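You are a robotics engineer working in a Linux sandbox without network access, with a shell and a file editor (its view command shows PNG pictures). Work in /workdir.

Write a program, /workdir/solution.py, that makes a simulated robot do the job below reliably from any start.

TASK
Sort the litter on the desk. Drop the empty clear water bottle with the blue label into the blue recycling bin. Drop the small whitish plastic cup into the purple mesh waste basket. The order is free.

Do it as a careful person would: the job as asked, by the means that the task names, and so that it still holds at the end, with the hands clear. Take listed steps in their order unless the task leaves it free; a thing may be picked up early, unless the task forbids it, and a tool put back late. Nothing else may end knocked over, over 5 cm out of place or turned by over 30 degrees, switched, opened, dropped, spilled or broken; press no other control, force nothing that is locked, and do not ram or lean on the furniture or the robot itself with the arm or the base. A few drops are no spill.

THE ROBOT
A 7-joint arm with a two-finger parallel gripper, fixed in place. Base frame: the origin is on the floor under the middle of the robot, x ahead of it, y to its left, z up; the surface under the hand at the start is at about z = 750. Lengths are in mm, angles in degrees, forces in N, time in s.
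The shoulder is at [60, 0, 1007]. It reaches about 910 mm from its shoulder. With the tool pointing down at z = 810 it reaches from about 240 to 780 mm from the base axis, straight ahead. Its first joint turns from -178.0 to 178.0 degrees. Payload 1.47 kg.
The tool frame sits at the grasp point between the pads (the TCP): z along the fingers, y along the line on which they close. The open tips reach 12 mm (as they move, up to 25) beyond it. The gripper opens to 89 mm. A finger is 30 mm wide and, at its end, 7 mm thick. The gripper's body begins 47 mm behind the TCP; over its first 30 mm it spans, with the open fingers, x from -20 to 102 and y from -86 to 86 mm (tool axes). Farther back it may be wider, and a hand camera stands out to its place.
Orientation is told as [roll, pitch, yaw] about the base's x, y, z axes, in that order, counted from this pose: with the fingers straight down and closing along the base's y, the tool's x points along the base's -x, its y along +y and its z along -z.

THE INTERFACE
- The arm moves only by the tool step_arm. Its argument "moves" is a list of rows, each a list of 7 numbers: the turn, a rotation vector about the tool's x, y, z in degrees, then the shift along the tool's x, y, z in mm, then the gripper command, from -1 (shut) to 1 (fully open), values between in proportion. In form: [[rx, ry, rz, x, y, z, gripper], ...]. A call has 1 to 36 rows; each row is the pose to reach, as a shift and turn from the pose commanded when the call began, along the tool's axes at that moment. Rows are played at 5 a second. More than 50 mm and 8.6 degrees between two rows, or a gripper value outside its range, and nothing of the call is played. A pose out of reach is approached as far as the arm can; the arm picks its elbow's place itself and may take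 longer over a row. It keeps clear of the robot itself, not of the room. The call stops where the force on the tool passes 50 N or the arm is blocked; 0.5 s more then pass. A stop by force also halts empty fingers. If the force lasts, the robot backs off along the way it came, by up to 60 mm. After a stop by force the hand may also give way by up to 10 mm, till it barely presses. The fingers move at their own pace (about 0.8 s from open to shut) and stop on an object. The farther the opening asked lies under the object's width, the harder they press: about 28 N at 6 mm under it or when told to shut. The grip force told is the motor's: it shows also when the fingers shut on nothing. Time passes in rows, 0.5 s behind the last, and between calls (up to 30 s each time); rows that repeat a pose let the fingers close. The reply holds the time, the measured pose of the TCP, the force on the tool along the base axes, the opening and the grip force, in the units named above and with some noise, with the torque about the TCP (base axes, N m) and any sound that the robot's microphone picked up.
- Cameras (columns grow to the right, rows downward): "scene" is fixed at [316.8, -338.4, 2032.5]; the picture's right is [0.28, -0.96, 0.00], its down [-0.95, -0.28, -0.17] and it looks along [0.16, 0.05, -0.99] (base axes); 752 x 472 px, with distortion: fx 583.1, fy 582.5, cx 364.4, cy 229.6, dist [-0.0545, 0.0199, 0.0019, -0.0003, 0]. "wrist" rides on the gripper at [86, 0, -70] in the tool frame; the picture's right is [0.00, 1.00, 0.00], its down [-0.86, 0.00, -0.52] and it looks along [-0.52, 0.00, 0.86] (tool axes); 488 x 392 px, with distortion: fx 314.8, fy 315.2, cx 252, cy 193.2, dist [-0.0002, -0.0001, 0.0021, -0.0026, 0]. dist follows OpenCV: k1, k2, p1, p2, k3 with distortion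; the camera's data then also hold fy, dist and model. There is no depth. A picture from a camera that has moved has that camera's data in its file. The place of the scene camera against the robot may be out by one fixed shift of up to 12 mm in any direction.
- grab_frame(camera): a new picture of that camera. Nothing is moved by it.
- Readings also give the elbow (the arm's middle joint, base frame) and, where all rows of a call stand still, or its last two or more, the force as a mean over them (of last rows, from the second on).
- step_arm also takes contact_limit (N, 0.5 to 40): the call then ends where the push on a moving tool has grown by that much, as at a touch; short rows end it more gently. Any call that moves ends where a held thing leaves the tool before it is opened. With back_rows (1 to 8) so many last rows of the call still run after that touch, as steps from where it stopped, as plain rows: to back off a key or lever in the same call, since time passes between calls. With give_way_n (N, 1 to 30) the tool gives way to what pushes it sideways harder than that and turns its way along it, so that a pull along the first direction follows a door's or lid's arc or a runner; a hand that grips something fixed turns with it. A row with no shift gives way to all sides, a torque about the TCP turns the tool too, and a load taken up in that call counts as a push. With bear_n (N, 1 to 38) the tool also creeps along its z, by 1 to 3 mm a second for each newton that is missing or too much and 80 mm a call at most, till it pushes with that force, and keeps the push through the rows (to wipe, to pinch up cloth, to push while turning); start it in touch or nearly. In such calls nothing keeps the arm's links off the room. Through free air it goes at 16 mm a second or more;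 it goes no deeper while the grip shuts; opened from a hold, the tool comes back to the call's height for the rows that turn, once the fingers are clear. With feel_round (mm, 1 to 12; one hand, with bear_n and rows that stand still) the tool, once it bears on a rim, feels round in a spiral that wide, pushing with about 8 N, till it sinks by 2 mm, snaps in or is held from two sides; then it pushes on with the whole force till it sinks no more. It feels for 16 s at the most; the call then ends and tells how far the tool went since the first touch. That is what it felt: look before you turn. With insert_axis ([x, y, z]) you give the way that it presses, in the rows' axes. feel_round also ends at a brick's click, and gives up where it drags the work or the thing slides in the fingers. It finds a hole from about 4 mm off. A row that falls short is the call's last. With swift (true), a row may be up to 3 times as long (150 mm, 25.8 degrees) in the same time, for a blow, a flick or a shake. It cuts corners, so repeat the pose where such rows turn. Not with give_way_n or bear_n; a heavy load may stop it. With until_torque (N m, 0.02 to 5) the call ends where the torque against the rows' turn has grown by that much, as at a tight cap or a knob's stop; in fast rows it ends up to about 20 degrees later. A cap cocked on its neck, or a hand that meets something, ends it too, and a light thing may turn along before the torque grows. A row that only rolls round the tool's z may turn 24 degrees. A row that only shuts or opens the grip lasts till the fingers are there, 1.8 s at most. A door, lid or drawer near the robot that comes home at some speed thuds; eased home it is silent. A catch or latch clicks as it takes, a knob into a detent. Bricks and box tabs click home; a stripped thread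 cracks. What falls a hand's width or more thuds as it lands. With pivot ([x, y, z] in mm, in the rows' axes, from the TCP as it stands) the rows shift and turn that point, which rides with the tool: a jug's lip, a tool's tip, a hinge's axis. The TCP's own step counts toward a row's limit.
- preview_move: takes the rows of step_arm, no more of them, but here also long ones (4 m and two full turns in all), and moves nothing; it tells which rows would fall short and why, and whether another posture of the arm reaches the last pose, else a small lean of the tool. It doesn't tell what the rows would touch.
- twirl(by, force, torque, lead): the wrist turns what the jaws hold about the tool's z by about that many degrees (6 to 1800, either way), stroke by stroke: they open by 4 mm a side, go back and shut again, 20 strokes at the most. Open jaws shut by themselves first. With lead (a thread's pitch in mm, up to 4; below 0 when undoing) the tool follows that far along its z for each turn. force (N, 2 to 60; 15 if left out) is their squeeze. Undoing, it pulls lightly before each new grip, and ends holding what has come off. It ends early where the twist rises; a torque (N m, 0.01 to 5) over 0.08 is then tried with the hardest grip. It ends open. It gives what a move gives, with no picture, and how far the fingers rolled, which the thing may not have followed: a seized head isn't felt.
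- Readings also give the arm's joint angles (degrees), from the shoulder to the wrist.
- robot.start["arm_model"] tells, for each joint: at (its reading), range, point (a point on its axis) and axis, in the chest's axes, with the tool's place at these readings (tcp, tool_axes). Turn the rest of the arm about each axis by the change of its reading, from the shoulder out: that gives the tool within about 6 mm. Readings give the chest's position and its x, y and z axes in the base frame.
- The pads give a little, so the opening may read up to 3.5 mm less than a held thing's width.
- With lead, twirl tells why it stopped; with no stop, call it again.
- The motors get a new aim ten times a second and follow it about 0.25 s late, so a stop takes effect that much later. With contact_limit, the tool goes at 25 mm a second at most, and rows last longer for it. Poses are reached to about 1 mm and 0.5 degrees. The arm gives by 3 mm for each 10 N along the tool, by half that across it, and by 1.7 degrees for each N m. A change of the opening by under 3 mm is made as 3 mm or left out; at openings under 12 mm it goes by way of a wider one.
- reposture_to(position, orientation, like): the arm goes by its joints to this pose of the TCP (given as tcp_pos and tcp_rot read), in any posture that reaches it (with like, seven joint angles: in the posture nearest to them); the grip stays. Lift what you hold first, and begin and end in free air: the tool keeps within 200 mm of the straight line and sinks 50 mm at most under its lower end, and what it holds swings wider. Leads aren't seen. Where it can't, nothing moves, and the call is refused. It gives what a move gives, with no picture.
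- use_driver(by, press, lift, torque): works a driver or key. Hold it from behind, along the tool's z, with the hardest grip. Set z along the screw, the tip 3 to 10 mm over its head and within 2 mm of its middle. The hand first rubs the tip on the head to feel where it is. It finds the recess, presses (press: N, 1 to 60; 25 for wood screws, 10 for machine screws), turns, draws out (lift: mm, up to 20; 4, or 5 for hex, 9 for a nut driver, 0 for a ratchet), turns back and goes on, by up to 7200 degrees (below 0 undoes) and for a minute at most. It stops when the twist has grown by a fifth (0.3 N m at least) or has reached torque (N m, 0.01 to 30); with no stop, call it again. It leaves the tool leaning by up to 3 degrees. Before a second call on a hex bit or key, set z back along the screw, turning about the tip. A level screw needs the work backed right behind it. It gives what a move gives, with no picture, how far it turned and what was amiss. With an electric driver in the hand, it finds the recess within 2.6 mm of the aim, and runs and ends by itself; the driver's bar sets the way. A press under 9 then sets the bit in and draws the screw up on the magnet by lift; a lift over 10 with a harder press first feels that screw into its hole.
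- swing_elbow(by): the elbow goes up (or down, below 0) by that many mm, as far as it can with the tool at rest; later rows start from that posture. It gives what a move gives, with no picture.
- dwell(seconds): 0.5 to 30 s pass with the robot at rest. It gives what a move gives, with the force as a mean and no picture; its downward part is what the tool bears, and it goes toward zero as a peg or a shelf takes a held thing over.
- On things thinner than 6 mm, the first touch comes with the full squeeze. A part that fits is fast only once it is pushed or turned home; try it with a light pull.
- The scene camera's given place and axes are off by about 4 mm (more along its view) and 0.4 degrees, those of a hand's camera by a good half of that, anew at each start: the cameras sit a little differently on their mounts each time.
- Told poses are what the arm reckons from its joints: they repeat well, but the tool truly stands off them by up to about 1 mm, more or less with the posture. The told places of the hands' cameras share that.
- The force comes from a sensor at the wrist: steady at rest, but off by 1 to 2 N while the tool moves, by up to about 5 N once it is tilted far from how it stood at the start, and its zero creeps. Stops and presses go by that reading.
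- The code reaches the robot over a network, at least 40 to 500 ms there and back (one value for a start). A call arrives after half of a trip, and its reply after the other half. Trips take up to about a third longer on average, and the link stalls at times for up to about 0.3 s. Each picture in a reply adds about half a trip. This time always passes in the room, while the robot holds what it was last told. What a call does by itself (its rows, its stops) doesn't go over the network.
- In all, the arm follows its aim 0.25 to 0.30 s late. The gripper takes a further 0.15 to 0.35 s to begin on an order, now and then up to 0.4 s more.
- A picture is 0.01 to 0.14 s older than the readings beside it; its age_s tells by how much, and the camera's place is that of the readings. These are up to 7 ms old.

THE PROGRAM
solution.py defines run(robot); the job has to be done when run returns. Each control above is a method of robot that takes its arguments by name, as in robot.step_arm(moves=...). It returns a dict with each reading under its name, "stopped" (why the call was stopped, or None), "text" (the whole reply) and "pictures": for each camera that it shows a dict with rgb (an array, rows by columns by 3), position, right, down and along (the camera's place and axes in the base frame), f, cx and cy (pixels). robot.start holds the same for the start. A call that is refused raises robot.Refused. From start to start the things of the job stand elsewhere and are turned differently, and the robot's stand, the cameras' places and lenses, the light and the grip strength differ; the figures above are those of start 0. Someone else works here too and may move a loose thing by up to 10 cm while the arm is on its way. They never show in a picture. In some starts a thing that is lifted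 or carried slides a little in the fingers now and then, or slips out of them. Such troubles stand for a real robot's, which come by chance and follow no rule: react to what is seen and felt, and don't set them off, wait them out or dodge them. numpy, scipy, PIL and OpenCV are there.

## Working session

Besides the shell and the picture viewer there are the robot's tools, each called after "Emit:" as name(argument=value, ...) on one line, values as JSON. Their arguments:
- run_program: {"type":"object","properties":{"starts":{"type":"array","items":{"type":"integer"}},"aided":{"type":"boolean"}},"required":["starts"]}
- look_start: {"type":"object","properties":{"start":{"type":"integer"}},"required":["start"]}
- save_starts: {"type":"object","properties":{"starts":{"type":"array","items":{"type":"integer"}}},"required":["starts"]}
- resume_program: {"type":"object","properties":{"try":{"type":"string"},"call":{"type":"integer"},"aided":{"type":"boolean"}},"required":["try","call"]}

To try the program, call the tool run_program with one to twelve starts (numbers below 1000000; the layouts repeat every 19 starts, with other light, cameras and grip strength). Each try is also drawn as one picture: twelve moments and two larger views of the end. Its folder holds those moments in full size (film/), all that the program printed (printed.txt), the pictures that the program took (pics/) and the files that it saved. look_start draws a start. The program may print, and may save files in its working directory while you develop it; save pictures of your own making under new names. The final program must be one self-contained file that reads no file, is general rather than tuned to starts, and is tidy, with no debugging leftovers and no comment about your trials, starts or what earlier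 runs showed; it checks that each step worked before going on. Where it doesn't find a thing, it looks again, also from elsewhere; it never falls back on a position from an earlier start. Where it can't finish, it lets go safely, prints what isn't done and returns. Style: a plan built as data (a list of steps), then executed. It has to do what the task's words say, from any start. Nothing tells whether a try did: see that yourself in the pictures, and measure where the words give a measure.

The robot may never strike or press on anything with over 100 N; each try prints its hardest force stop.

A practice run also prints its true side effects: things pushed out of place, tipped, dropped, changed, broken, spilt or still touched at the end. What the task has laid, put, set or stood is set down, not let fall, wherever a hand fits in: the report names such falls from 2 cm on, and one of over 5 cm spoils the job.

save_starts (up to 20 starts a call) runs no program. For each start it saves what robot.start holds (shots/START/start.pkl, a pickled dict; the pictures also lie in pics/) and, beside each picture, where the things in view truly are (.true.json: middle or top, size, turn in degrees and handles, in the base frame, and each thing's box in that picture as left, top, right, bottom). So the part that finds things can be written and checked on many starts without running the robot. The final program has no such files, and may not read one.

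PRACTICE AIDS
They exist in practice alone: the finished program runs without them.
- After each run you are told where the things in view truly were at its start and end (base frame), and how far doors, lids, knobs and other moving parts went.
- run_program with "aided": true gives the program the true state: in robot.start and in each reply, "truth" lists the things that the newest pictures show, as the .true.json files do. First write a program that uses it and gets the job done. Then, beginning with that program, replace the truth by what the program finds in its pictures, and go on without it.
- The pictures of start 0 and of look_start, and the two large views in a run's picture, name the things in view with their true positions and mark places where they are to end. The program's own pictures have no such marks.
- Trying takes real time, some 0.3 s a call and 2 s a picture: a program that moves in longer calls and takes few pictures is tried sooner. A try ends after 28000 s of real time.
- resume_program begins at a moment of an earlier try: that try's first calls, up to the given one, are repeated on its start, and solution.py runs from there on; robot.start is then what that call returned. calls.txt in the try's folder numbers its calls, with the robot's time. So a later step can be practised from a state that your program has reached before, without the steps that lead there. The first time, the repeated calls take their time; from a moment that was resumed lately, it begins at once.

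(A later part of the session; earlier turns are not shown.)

View /workdir/dev/m_scene_0.png

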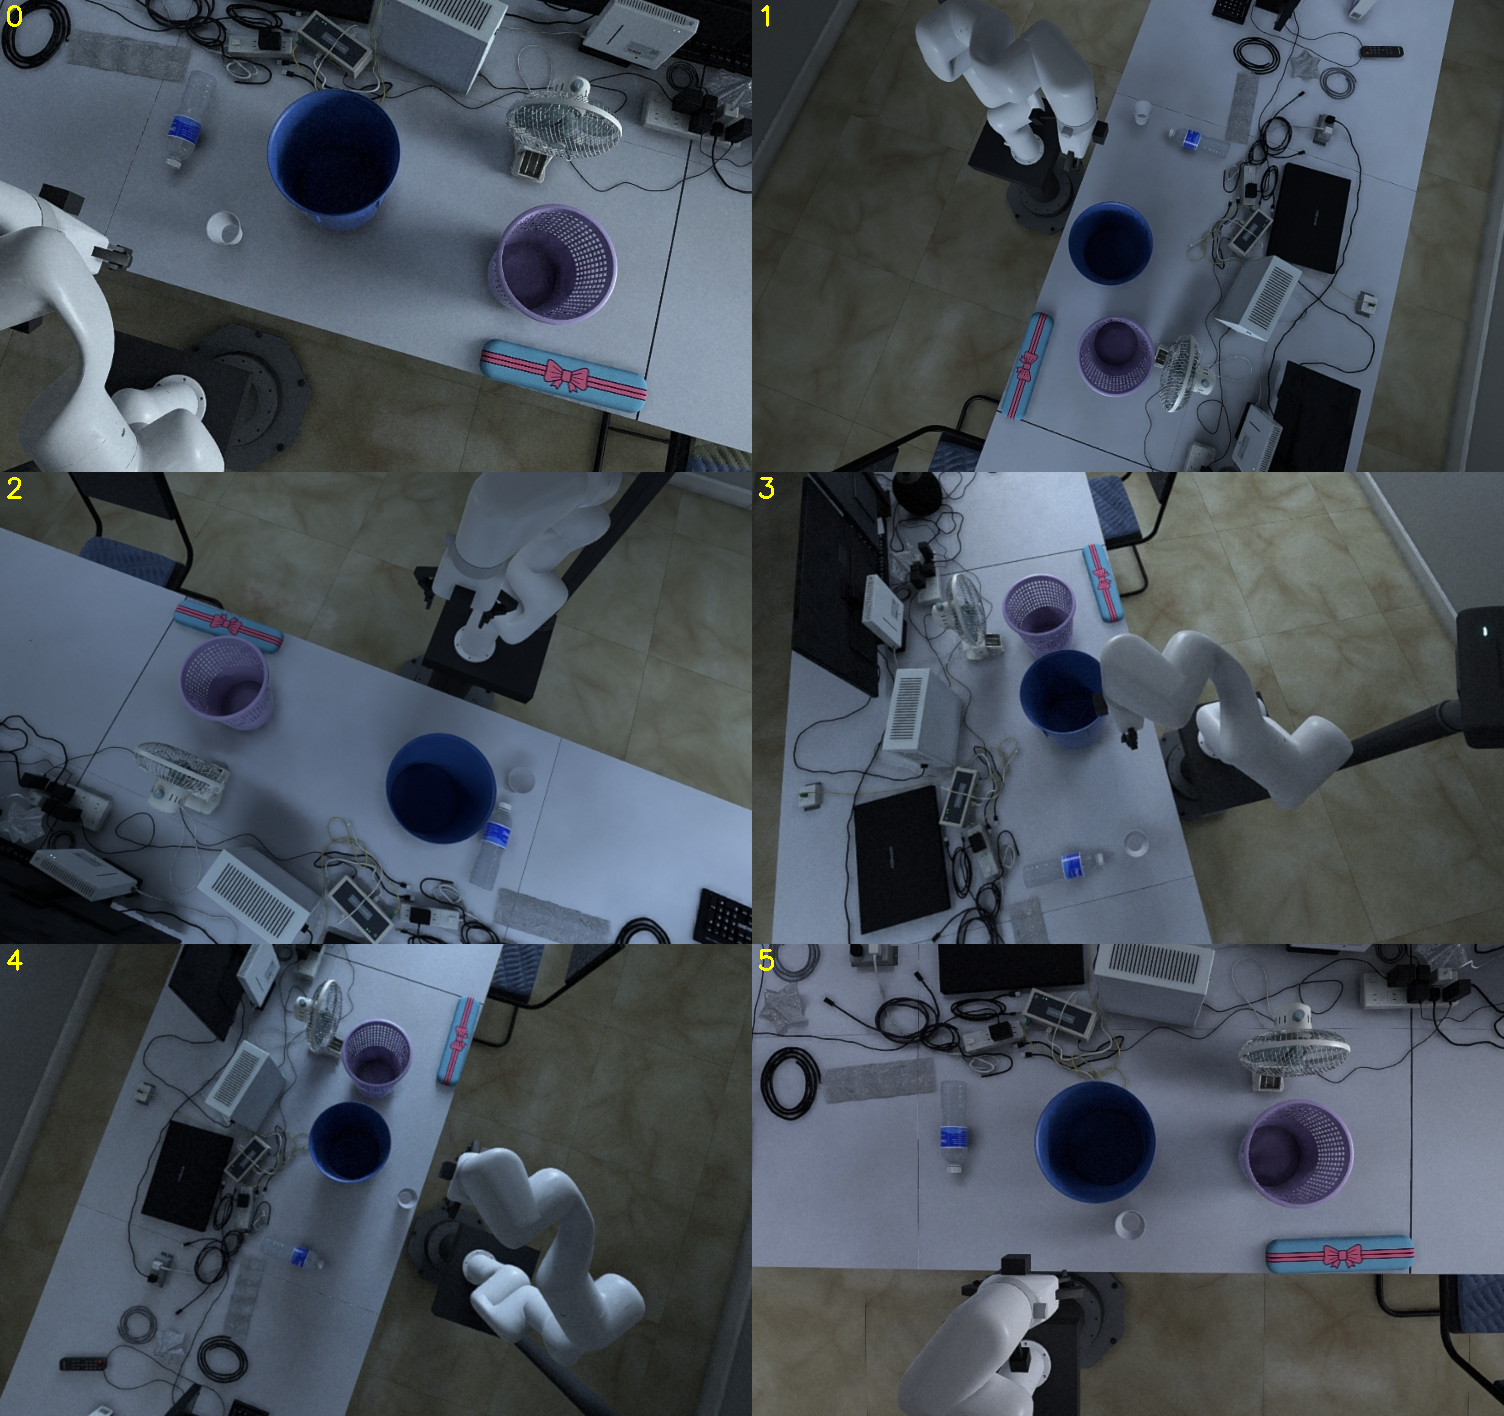

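View /workdir/dev/m_scene_6.png

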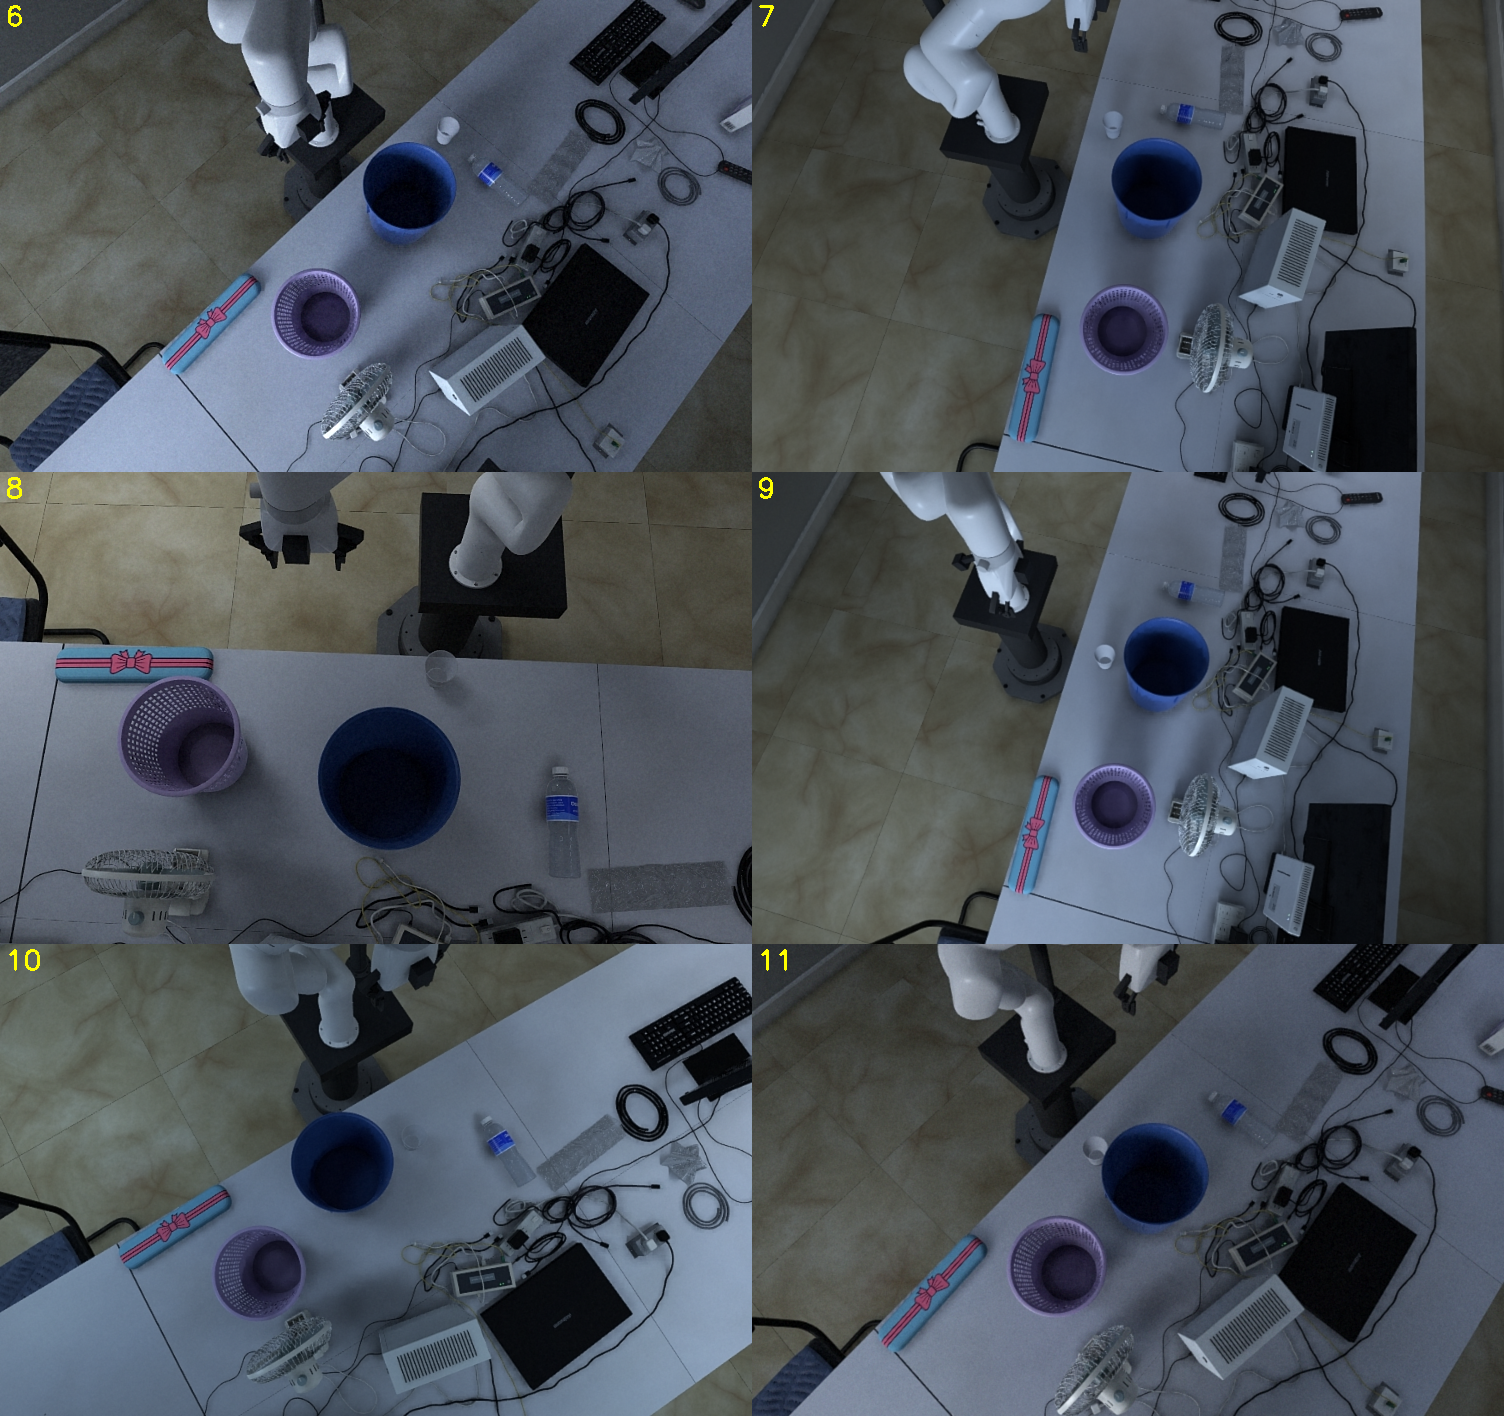

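View /workdir/dev/m_scene_12.png

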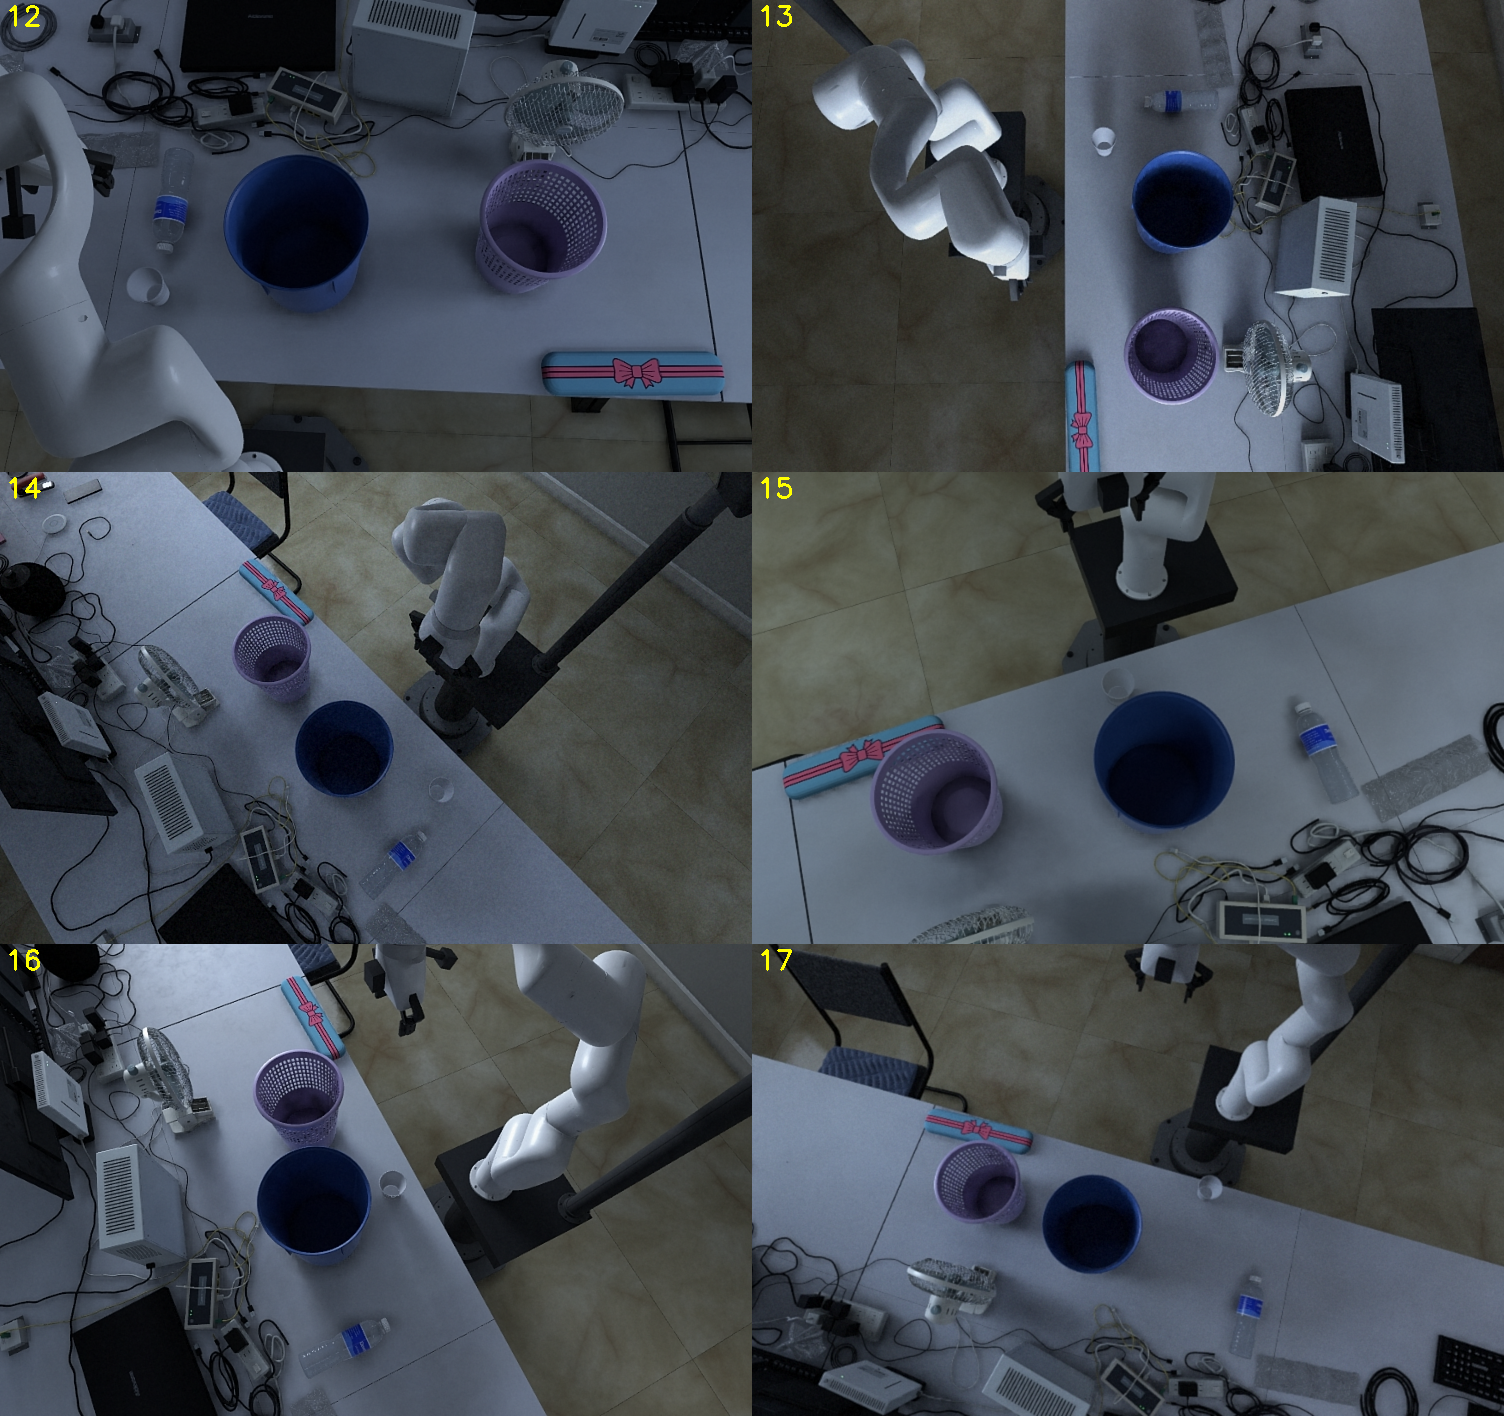

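View /workdir/dev/m_wrist_0.png

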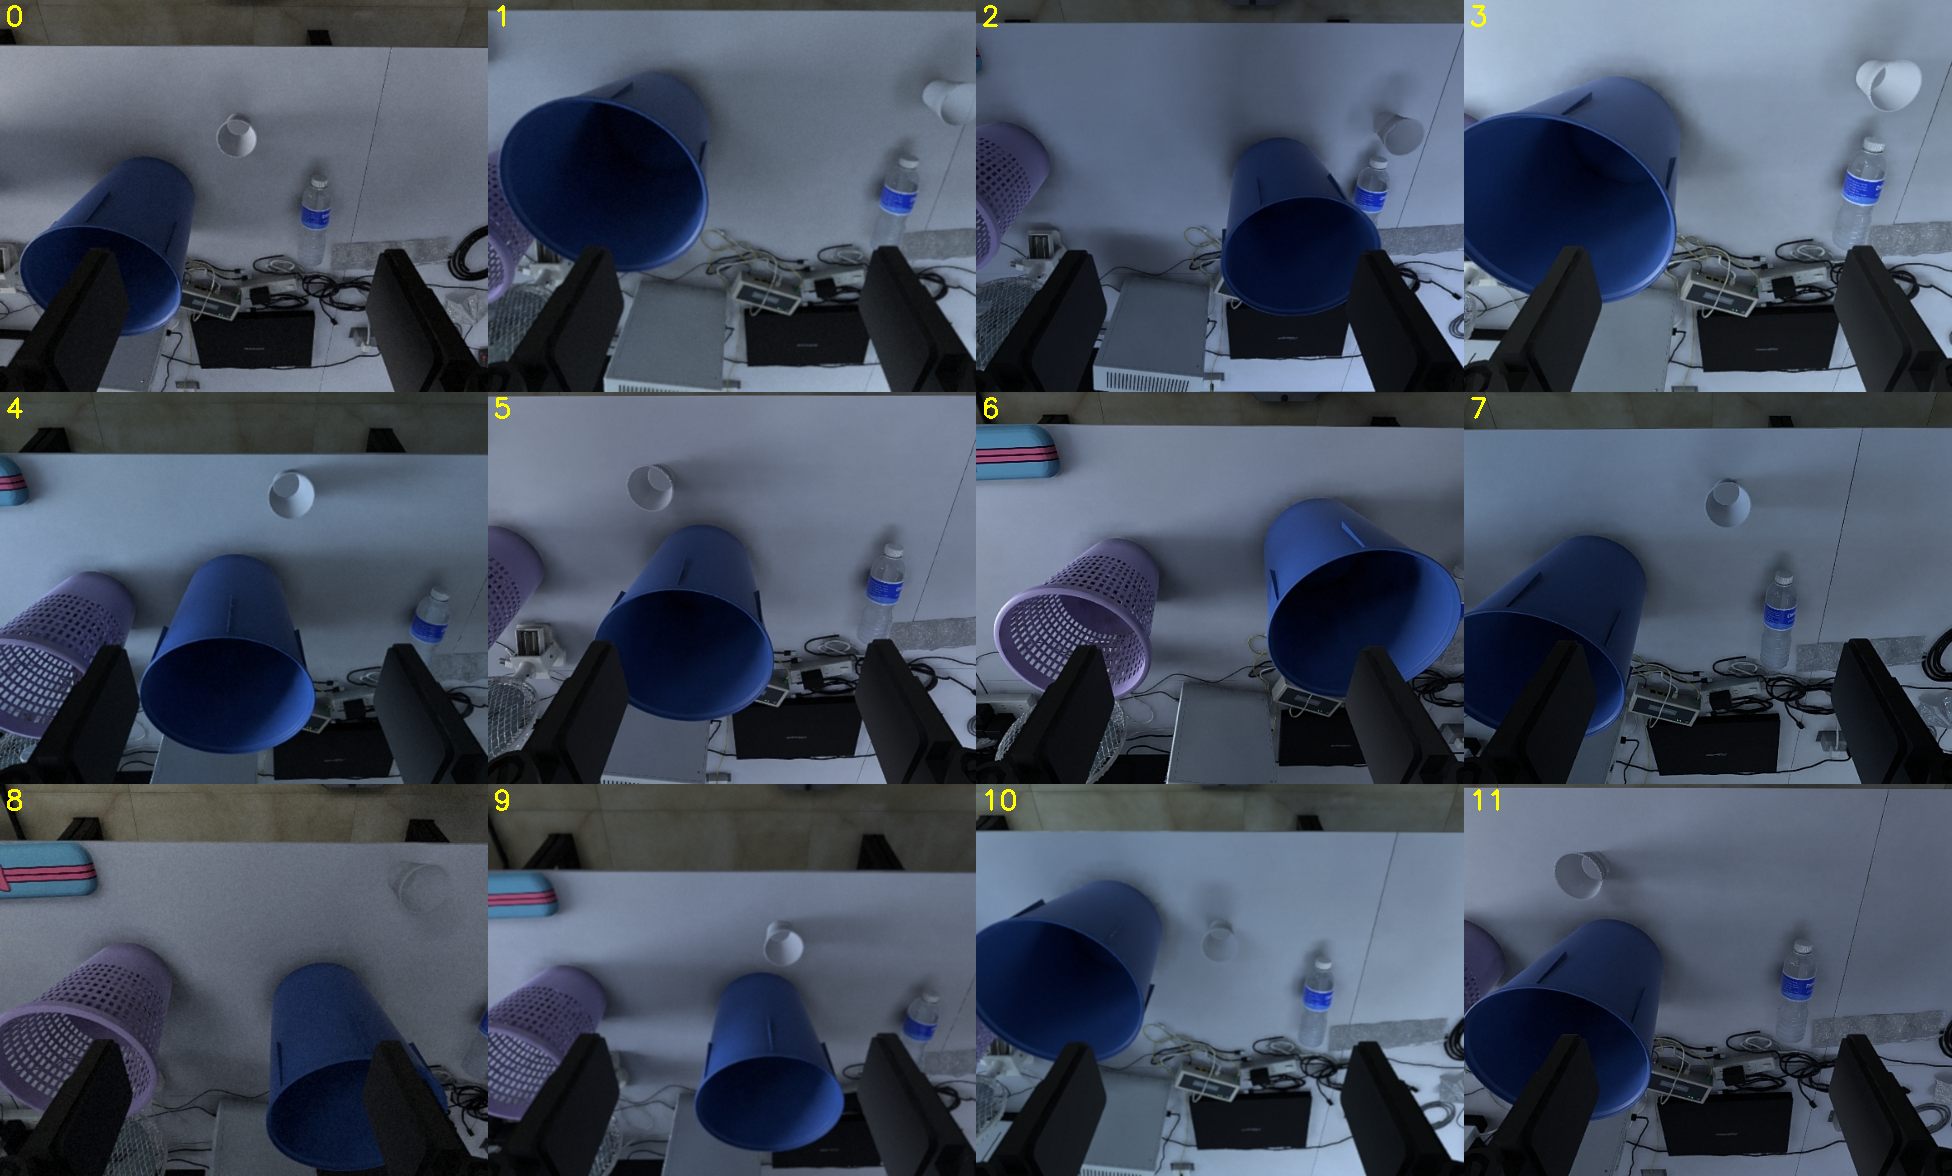

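```bash
cd /workdir; python3 -c "
import json,pickle
for s in range(19):
    d=pickle.load(open(f'shots/{s}/start.pkl','rb'))
    t=json.load(open(f'shots/{s}/pics/000_scene.true.json'))['things']
    print(s,d['tcp_pos'],d['tcp_rot'],d['chest position'],d['joint angles'],d['pictures']['scene']['position'],d['pictures']['scene']['rgb'].shape,d['pictures']['wrist']['rgb'].shape,d['pictures']['wrist']['f'])
    for x in t: print('    ',x['name'],x['centre'],x['size'],x['yaw'],x['tilt'],x['foot_top_z'])
"
```

```text
0 [319.2, 28.2, 1289.5] [-0.1, 0.0, 0.1] [-0.0, -0.0, 1006.9] [74.9, -34.2, -30.7, 81.9, -21.0, 126.5, -144.3] [ 316.8 -338.4 2032.5] (472, 752, 3) (392, 488, 3) 314.8
     empty water bottle [660.0, 169.0, 781.0] [63.0, 63.0, 220.0] 89.0 90 [742.0, 819.0]
     recycling bin [610.0, -200.0, 885.0] [240.0, 240.0, 270.0] -90.0 0 [750.0, 1020.0]
     plastic cup [442.0, 0.0, 790.0] [68.0, 66.0, 80.0] 134.0 0 [750.0, 830.0]
     waste basket [531.0, -640.0, 872.0] [222.0, 222.0, 243.0] 84.0 0 [750.0, 993.0]
1 [376.6, -108.9, 1266.5] [0.0, 0.0, 0.0] [0.1, -0.0, 1007.1] [-42.5, -15.5, 16.9, 80.6, 4.9, 114.2, 155.9] [ 553.4 -387.2 2046.8] (472, 752, 3) (392, 488, 3) 314.8
     empty water bottle [660.0, 219.0, 781.0] [63.0, 63.0, 220.0] 89.0 90 [742.0, 819.0]
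     recycling bin [491.0, -268.0, 885.0] [240.0, 240.0, 270.0] -162.0 0 [750.0, 1020.0]
     plastic cup [430.0, 249.0, 790.0] [68.0, 66.0, 80.0] -149.0 0 [750.0, 830.0]
     waste basket [607.0, -559.0, 872.0] [222.0, 222.0, 243.0] -176.0 0 [750.0, 993.0]
2 [306.3, -92.8, 1304.8] [0.0, 0.0, 0.0] [-0.1, -0.0, 1006.9] [-40.6, -21.9, 11.3, 77.9, 5.0, 123.5, 152.6] [ 721.  -103.2 1994.6] (472, 752, 3) (392, 488, 3) 314.8
     empty water bottle [610.0, 219.0, 781.0] [63.0, 63.0, 220.0] 89.0 90 [742.0, 819.0]
     recycling bin [558.0, 15.0, 885.0] [240.0, 240.0, 270.0] 3.0 0 [750.0, 1020.0]
     plastic cup [431.0, 228.0, 790.0] [68.0, 66.0, 80.0] 84.0 0 [750.0, 830.0]
     waste basket [502.0, -555.0, 872.0] [222.0, 222.0, 243.0] -106.0 0 [750.0, 993.0]
3 [381.7, -2.6, 1211.3] [0.0, 0.0, -0.1] [-0.1, -0.1, 1007.0] [-88.5, -46.7, 41.3, 95.4, 33.2, 118.6, 140.2] [ 451.6  217.4 1966.5] (472, 752, 3) (392, 488, 3) 314.8
     empty water bottle [610.0, 269.0, 781.0] [63.0, 63.0, 220.0] 89.0 90 [742.0, 819.0]
     recycling bin [497.0, -164.0, 885.0] [240.0, 240.0, 270.0] 78.0 0 [750.0, 1020.0]
     plastic cup [397.0, 249.0, 790.0] [68.0, 66.0, 80.0] 104.0 0 [750.0, 830.0]
     waste basket [527.0, -464.0, 872.0] [222.0, 222.0, 243.0] -69.0 0 [750.0, 993.0]
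4 [351.8, -208.5, 1236.1] [0.0, 0.0, 0.0] [-0.1, 0.1, 1006.9] [-33.0, -13.9, -2.0, 86.0, -0.5, 107.9, 145.0] [ 529.9 -106.9 2033. ] (472, 752, 3) (392, 488, 3) 314.8
     empty water bottle [710.0, 169.0, 781.0] [63.0, 63.0, 220.0] 89.0 90 [742.0, 819.0]
     recycling bin [629.0, -242.0, 885.0] [240.0, 240.0, 270.0] 88.0 0 [750.0, 1020.0]
     plastic cup [398.0, -149.0, 790.0] [68.0, 66.0, 80.0] 91.0 0 [750.0, 830.0]
     waste basket [645.0, -533.0, 872.0] [222.0, 222.0, 243.0] 82.0 0 [750.0, 993.0]
5 [388.8, -124.9, 1254.2] [0.0, 0.0, 0.0] [0.0, -0.0, 1007.1] [-43.1, -13.8, 16.9, 81.7, 4.3, 111.5, 154.8] [ 566.8 -291.4 2050.1] (472, 752, 3) (392, 488, 3) 314.8
     empty water bottle [660.0, 169.0, 781.0] [63.0, 63.0, 220.0] 89.0 90 [742.0, 819.0]
     recycling bin [610.0, -200.0, 885.0] [240.0, 240.0, 270.0] -90.0 0 [750.0, 1020.0]
     plastic cup [425.0, -265.0, 790.0] [68.0, 66.0, 80.0] 75.0 0 [750.0, 830.0]
     waste basket [588.0, -604.0, 872.0] [222.0, 222.0, 243.0] -171.0 0 [750.0, 993.0]
6 [294.6, -201.7, 1260.1] [-0.1, -0.1, -0.1] [0.1, 0.1, 1006.9] [-34.4, -20.1, -4.1, 86.8, -1.5, 113.2, 141.2] [ 642.  -373.1 1968.7] (472, 752, 3) (392, 488, 3) 314.8
     empty water bottle [610.0, 269.0, 781.0] [63.0, 63.0, 220.0] 89.0 90 [742.0, 819.0]
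     recycling bin [466.0, -32.0, 885.0] [240.0, 240.0, 270.0] -141.0 0 [750.0, 1020.0]
     plastic cup [383.0, 273.0, 790.0] [68.0, 66.0, 80.0] 42.0 0 [750.0, 830.0]
     waste basket [526.0, -423.0, 872.0] [222.0, 222.0, 243.0] -62.0 0 [750.0, 993.0]
7 [389.8, 38.9, 1231.9] [0.0, 0.1, 0.0] [-0.0, 0.1, 1006.9] [93.7, -40.5, -43.7, 88.8, -30.8, 119.0, -138.5] [ 605.6 -628.9 1987.9] (472, 752, 3) (392, 488, 3) 314.8
     empty water bottle [710.0, 169.0, 781.0] [63.0, 63.0, 220.0] 89.0 90 [742.0, 819.0]
     recycling bin [626.0, -200.0, 885.0] [240.0, 240.0, 270.0] -91.0 0 [750.0, 1020.0]
     plastic cup [450.0, 58.0, 790.0] [68.0, 66.0, 80.0] 159.0 0 [750.0, 830.0]
     waste basket [622.0, -595.0, 872.0] [222.0, 222.0, 243.0] 127.0 0 [750.0, 993.0]
8 [313.4, -340.4, 1210.9] [0.0, 0.0, 0.0] [0.0, -0.0, 1007.1] [-52.9, -3.7, -0.4, 80.3, 0.0, 103.4, 126.7] [ 737.8 -233.8 1997.3] (472, 752, 3) (392, 488, 3) 314.8
     empty water bottle [660.0, 169.0, 781.0] [63.0, 63.0, 220.0] 89.0 90 [742.0, 819.0]
     recycling bin [610.0, -200.0, 885.0] [240.0, 240.0, 270.0] -90.0 0 [750.0, 1020.0]
     plastic cup [349.0, -91.0, 790.0] [68.0, 66.0, 80.0] -156.0 0 [750.0, 830.0]
     waste basket [548.0, -574.0, 872.0] [222.0, 222.0, 243.0] 1.0 0 [750.0, 993.0]
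9 [298.9, -248.2, 1275.3] [0.1, -0.1, -0.3] [-0.1, -0.0, 1007.0] [-23.3, -12.2, -17.4, 75.9, -3.9, 115.7, 138.2] [ 619.6 -611.  2015.8] (472, 752, 3) (392, 488, 3) 314.8
     empty water bottle [710.0, 169.0, 781.0] [63.0, 63.0, 220.0] 89.0 90 [742.0, 819.0]
     recycling bin [660.0, -200.0, 885.0] [240.0, 240.0, 270.0] -90.0 0 [750.0, 1020.0]
     plastic cup [466.0, -168.0, 790.0] [68.0, 66.0, 80.0] -160.0 0 [750.0, 830.0]
     waste basket [620.0, -627.0, 872.0] [222.0, 222.0, 243.0] 143.0 0 [750.0, 993.0]
10 [320.2, 12.9, 1304.7] [0.0, 0.0, 0.0] [0.2, -0.1, 1007.1] [96.4, -40.1, -33.7, 74.8, -31.0, 135.9, -134.0] [ 664.  -269.4 2005.1] (472, 752, 3) (392, 488, 3) 314.8
     empty water bottle [660.0, 219.0, 781.0] [63.0, 63.0, 220.0] 89.0 90 [742.0, 819.0]
     recycling bin [483.0, -222.0, 885.0] [240.0, 240.0, 270.0] -76.0 0 [750.0, 1020.0]
     plastic cup [490.0, -1.0, 790.0] [68.0, 66.0, 80.0] 91.0 0 [750.0, 830.0]
     waste basket [603.0, -522.0, 872.0] [222.0, 222.0, 243.0] 81.0 0 [750.0, 993.0]
11 [387.9, 54.4, 1243.2] [0.0, 0.0, 0.0] [-0.1, -0.2, 1006.8] [89.8, -34.8, -43.6, 86.3, -26.4, 117.7, -141.2] [ 739.5 -413.  1936.1] (472, 752, 3) (392, 488, 3) 314.8
     empty water bottle [660.0, 219.0, 781.0] [63.0, 63.0, 220.0] 89.0 90 [742.0, 819.0]
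     recycling bin [610.0, -150.0, 885.0] [240.0, 240.0, 270.0] -90.0 0 [750.0, 1020.0]
     plastic cup [416.0, -152.0, 790.0] [68.0, 66.0, 80.0] 114.0 0 [750.0, 830.0]
     waste basket [584.0, -444.0, 872.0] [222.0, 222.0, 243.0] -105.0 0 [750.0, 993.0]
12 [443.5, 193.9, 1243.4] [-0.1, 0.0, -0.1] [0.1, 0.0, 1007.2] [28.9, 1.4, -2.1, 68.3, 0.0, 110.4, -153.1] [ 139.9 -199.5 1964.4] (472, 752, 3) (392, 488, 3) 314.8
     empty water bottle [610.0, 219.0, 781.0] [63.0, 63.0, 220.0] 89.0 90 [742.0, 819.0]
     recycling bin [488.0, -76.0, 885.0] [240.0, 240.0, 270.0] -115.0 0 [750.0, 1020.0]
     plastic cup [414.0, 228.0, 790.0] [68.0, 66.0, 80.0] 89.0 0 [750.0, 830.0]
     waste basket [525.0, -495.0, 872.0] [222.0, 222.0, 243.0] 0.0 0 [750.0, 993.0]
13 [277.1, -300.6, 1211.0] [0.0, -0.1, 0.0] [0.0, -0.1, 1007.0] [-53.7, -14.2, -0.4, 91.0, 0.0, 103.2, 125.9] [ 452.  -402.9 2016.8] (472, 752, 3) (392, 488, 3) 314.8
     empty water bottle [660.0, 219.0, 781.0] [63.0, 63.0, 220.0] 89.0 90 [742.0, 819.0]
     recycling bin [610.0, -150.0, 885.0] [240.0, 240.0, 270.0] -90.0 0 [750.0, 1020.0]
     plastic cup [421.0, 80.0, 790.0] [68.0, 66.0, 80.0] 172.0 0 [750.0, 830.0]
     waste basket [571.0, -510.0, 872.0] [222.0, 222.0, 243.0] -103.0 0 [750.0, 993.0]
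14 [391.4, 14.4, 1254.0] [0.0, 0.0, 0.0] [0.0, -0.0, 1006.9] [107.6, -47.4, -42.2, 80.6, -40.5, 130.4, -133.0] [ 723.8  154.1 1952.9] (472, 752, 3) (392, 488, 3) 314.8
     empty water bottle [710.0, 269.0, 781.0] [63.0, 63.0, 220.0] 89.0 90 [742.0, 819.0]
     recycling bin [620.0, -26.0, 885.0] [240.0, 240.0, 270.0] 77.0 0 [750.0, 1020.0]
     plastic cup [479.0, 215.0, 790.0] [68.0, 66.0, 80.0] -90.0 0 [750.0, 830.0]
     waste basket [583.0, -374.0, 872.0] [222.0, 222.0, 243.0] 76.0 0 [750.0, 993.0]
15 [275.5, -162.1, 1312.8] [0.0, 0.1, -0.3] [-0.1, -0.1, 1006.9] [-33.6, -18.6, -2.0, 74.0, -0.8, 124.7, 144.3] [ 755.  -303.7 1969.5] (472, 752, 3) (392, 488, 3) 314.8
     empty water bottle [610.0, 219.0, 781.0] [63.0, 63.0, 220.0] 89.0 90 [742.0, 819.0]
     recycling bin [560.0, -150.0, 885.0] [240.0, 240.0, 270.0] -90.0 0 [750.0, 1020.0]
     plastic cup [338.0, -156.0, 790.0] [68.0, 66.0, 80.0] 142.0 0 [750.0, 830.0]
     waste basket [482.0, -542.0, 872.0] [222.0, 222.0, 243.0] 176.0 0 [750.0, 993.0]
16 [272.1, -260.4, 1260.3] [0.1, 0.0, 0.0] [0.0, 0.1, 1007.1] [-49.1, -15.2, -1.3, 82.5, -0.3, 112.8, 129.6] [ 566.9  223.9 1922.2] (472, 752, 3) (392, 488, 3) 314.8
     empty water bottle [610.0, 219.0, 781.0] [63.0, 63.0, 220.0] 89.0 90 [742.0, 819.0]
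     recycling bin [540.0, -71.0, 885.0] [240.0, 240.0, 270.0] -175.0 0 [750.0, 1020.0]
     plastic cup [335.0, -84.0, 790.0] [68.0, 66.0, 80.0] -149.0 0 [750.0, 830.0]
     waste basket [464.0, -353.0, 872.0] [222.0, 222.0, 243.0] 73.0 0 [750.0, 993.0]
17 [142.8, -287.1, 1300.5] [0.0, 0.0, 0.0] [-0.1, 0.0, 1007.1] [-74.2, -15.9, 0.2, 74.6, 0.1, 121.3, 106.1] [ 735.4 -213.3 2040.2] (472, 752, 3) (392, 488, 3) 314.8
     empty water bottle [710.0, 169.0, 781.0] [63.0, 63.0, 220.0] 89.0 90 [742.0, 819.0]
     recycling bin [610.0, -311.0, 885.0] [240.0, 240.0, 270.0] -4.0 0 [750.0, 1020.0]
     plastic cup [389.0, -28.0, 790.0] [68.0, 66.0, 80.0] -56.0 0 [750.0, 830.0]
     waste basket [587.0, -627.0, 872.0] [222.0, 222.0, 243.0] -18.0 0 [750.0, 993.0]
18 [318.9, 26.3, 1290.3] [-0.1, -0.4, -0.1] [0.0, -0.3, 1007.1] [94.5, -41.7, -32.6, 80.5, -29.6, 132.3, -131.9] [ 642.9   76.4 1945.3] (472, 752, 3) (392, 488, 3) 314.8
     empty water bottle [610.0, 169.0, 781.0] [63.0, 63.0, 220.0] 89.0 90 [742.0, 819.0]
     recycling bin [491.0, -256.0, 885.0] [240.0, 240.0, 270.0] -171.0 0 [750.0, 1020.0]
     plastic cup [388.0, 159.0, 790.0] [68.0, 66.0, 80.0] 45.0 0 [750.0, 830.0]
     waste basket [524.0, -519.0, 872.0] [222.0, 222.0, 243.0] 0.0 0 [750.0, 993.0]
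```

```bash
cd /workdir; cat > dev/base.py <<'E'
import numpy as np, cv2, pickle, time
from scipy.spatial.transform import Rotation as Rot
R0 = np.diag([-1., 1., -1.])
def rpy2R(r): return Rot.from_euler('xyz', r, degrees=True).as_matrix() @ R0
def R2rpy(R): return Rot.from_matrix(R @ R0).as_euler('xyz', degrees=True)
class A:
    def __init__(s, robot):
        s.r = robot; s.last = robot.start; s.g = 1.0; s.log = []
    def pose(s): return np.array(s.last['tcp_pos']), rpy2R(s.last['tcp_rot'])
    def rec(s, tag, rep):
        if 'tcp_pos' in rep: s.last = rep
        print('##', tag, '|', rep['text'].replace('\n', ' | ')[:700], '| STOP', rep['stopped'], '| pics', list(rep.get('pictures', {})))
        return rep
    def go(s, p=None, R=None, g=None, step=45, tag='go', hold=0, **kw):
        p0, Ra = s.pose()
        p = p0 if p is None else np.array(p, float); R = Ra if R is None else R
        if g is not None: s.g = g
        rv = Rot.from_matrix(Ra.T @ R).as_rotvec(degrees=True); d = Ra.T @ (p - p0)
        n = int(max(1, np.ceil(np.linalg.norm(d) / step), np.ceil(np.linalg.norm(rv) / 8)))
        rows = [[*(rv * k / n), *(d * k / n), s.g] for k in range(1, n + 1)]
        rows += [rows[-1]] * hold
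        return s.rec(tag, s.r.step_arm(moves=[[float(x) for x in r] for r in rows], **kw))
E
cat dev/base.py > solution.py; cat >> solution.py <<'E'
def run(robot):
    a = A(robot)
    print([m for m in dir(robot) if not m.startswith('_')])
    print(robot.start.keys())
    T = {t['name']: t for t in robot.start['truth']} if isinstance(robot.start['truth'], list) else robot.start['truth']
    print(T)
    cup = np.array(T['plastic cup']['centre']); bot = np.array(T['empty water bottle']['centre'])
    bi = np.array(T['recycling bin']['centre']); ba = np.array(T['waste basket']['centre'])
    r = a.rec('rep', robot.reposture_to(position=[480, 0, 1250], orientation=[0, 0, 180], like=[0, 0, 0, 90, 0, 90, 0]))
    print(r.keys())
    r = a.rec('grab', robot.grab_frame(camera='wrist')); print(r.keys())
    a.go([cup[0], cup[1] + 30, 1100], rpy2R([0, 0, 130]))
    a.go([cup[0], cup[1], 950], rpy2R([0, 0, 130]))
    a.go([cup[0], cup[1], 870])
    a.go([cup[0], cup[1], 805], step=20)
    for w in (74, 70, 66, 62, 58):
        a.go(g=w / 44.5 - 1, tag='grip %d' % w)
    a.go([cup[0], cup[1], 900])
    a.go([cup[0], cup[1], 1130])
    az = np.degrees(np.arctan2(ba[1], ba[0] - 60))
    a.go([ba[0], ba[1], 1130], rpy2R([0, 0, 180 + az]))
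    a.go([ba[0], ba[1], 980])
    a.go(g=1, tag='open', hold=3)
    a.go([ba[0], ba[1], 1200])
    a.go([bot[0], bot[1], 1200], rpy2R([0, 0, 180]))
    a.go([bot[0], bot[1], 1000])
    a.go([bot[0], bot[1], 880])
    a.go([bot[0], bot[1], 778], step=20)
    for w in (68, 64, 60, 56):
        a.go(g=w / 44.5 - 1, tag='grip %d' % w)
    a.go([bot[0], bot[1], 900])
    a.go([bot[0], bot[1], 1180])
    az = np.degrees(np.arctan2(bi[1], bi[0] - 60))
    a.go([bot[0], bot[1], 1180], rpy2R([0, 65, 180]))
    a.go([bi[0], bi[1], 1180], rpy2R([0, 65, 180 + az]))
    a.go([bi[0], bi[1], 1060])
    a.go(g=1, tag='open', hold=3)
    a.go([bi[0], bi[1], 1200])
    a.go([bi[0], bi[1], 1200], rpy2R([0, 0, 180 + az]))
E
```

```text
(no output)
```

Emit:
run_program(starts=[0], aided=true)

```text
start 0: the program ran to its end; ended at 61 s after 33 calls; force stops 0; side effects: cup broken; picture: runs/002_start0/film.png
truly, at the start (base frame, mm): empty water bottle middle [660.0, 169.0, 781.0], turned 89.0 degrees; recycling bin middle [610.0, -200.0, 885.0], turned -90.0 degrees; plastic cup middle [442.0, 0.0, 790.0], turned 134.0 degrees; waste basket middle [531.0, -640.0, 872.0], turned 84.0 degrees
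truly, at the end (base frame, mm): empty water bottle middle [633.0, -196.0, 858.0], turned -13.0 degrees; recycling bin middle [610.0, -200.0, 885.0], turned -90.0 degrees; plastic cup middle [447.0, 1.0, 790.0], turned 134.0 degrees; waste basket middle [531.0, -640.0, 872.0], turned 84.0 degrees; bottle cap middle [575.0, -193.0, 769.0], turned -13.0 degrees
truly, parts that move: small power strip switch turns from -12 (shut) to 12 (open) degrees: 12 at the start, 12 to 12 on the way, 12 at the end; fan rotor turns from 0 (shut) to 360 (open) degrees: -0 at the start, -0 to -0 on the way, -0 at the end; fan head turns from -6 (shut) to 35 (open) degrees: -0.3 at the start, -0.3 to -0.3 on the way, -0.3 at the end; fan speed dial turns from 0 (shut) to 90 (open) degrees: 0 at the start, 0 to 0 on the way, 0 at the end
, -199.4, 1179.9] | tcp_rot: [0.4, 65.5, 160.4] | contact_force: [-0.2, 0.9, 1.2] | torque: [0.06, 0.19, 0.0] | gripper_width: 59.2 | finger_force: 12.0 | joint angles: [8.3, -13.0, -32.4, 126.0, -47.3, -0.3, 39.3] | elbow: [42.0, -30.9, 1301.9] | joints allow a turn about the tool's z of: [230.0, -230.0] | chest position: [0.1, 0.1, 1006.9] | chest axes: [[1.0, 0.0, -0.0001], [0.0, 1.0, -0.0001], [0.0001, 0.0001, 1.0]] | STOP None | pics []
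## go | clock: 54.2 | tcp_pos: [608.6, -200.5, 1060.3] | tcp_rot: [-0.1, 65.3, 160.1] | contact_force: [-0.1, 0.8, 0.9] | torque: [0.06, 0.15, 0.0] | gripper_width: 59.2 | finger_force: 11.8 | joint angles: [-47.6, -1.7, 26.3, 140.4, -4.0, -24.3, 3.8] | elbow: [102.8, -13.0, 1301.1] | joints allow a turn about the tool's z of: [170.0, -180.0] | chest position: [-0.0, -0.0, 1006.9] | chest axes: [[1.0, 0.0, 0.0], [0.0, 1.0, 0.0], [0.0, 0.0, 1.0]] | STOP None | pics []
## open | clock: 56.3 | tcp_pos: [608.6, -200.1, 1060.3] | tcp_rot: [0.0, 65.3, 160.1] | contact_force: [-0.3, 0.6, 1.0] | mean force: [-0.29, 0.56, 0.96] | torque: [0.06, 0.13, 0.02] | gripper_width: 88.8 | finger_force: 0.1 | joint angles: [-47.4, -1.7, 26.2, 140.4, -3.9, -24.2, 3.7] | elbow: [103.0, -12.1, 1301.1] | joints allow a turn about the tool's z of: [170.0, -180.0] | chest position: [-0.0, -0.0, 1006.9] | chest axes: [[1.0, 0.0, 0.0], [0.0, 1.0, 0.0], [0.0, 0.0, 1.0]] | heard: thud | STOP None | pics []
## go | clock: 58.0 | tcp_pos: [610.4, -200.1, 1199.8] | tcp_rot: [-0.1, 65.1, 160.0] | contact_force: [-0.3, 0.8, 1.2] | torque: [0.05, 0.15, -0.02] | gripper_width: 88.8 | finger_force: 0.2 | joint angles: [0.9, -13.6, -22.9, 125.7, -27.9, 1.9, 22.6] | elbow: [37.9, -21.1, 1303.0] | joints allow a turn about the tool's z of: [230.0, -230.0] | chest position: [-0.0, -0.0, 1006.9] | chest axes: [[1.0, 0.0, 0.0], [0.0, 1.0, 0.0], [0.0, 0.0, 1.0]] | STOP None | pics []
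## go | clock: 60.5 | tcp_pos: [610.7, -199.4, 1199.9] | tcp_rot: [0.2, 6.0, 159.9] | contact_force: [-0.1, 0.3, 0.0] | torque: [-0.04, -0.02, 0.0] | gripper_width: 88.8 | finger_force: 0.1 | joint angles: [-9.8, 37.2, -32.2, 27.6, 21.9, 111.9, -5.8] | elbow: [265.0, -64.0, 1213.9] | out of reach, approached as far as the arm can: row 9 (row 9: the arm is stretched; short by 0.0 mm and 6.0 degrees) | joints allow a turn about the tool's z of: [180.0, -170.0] | chest position: [0.1, -0.0, 1006.9] | chest axes: [[1.0, 0.0, 0.0], [0.0, 1.0, 0.0], [0.0, 0.0, 1.0]] | STOP None | pics []
```

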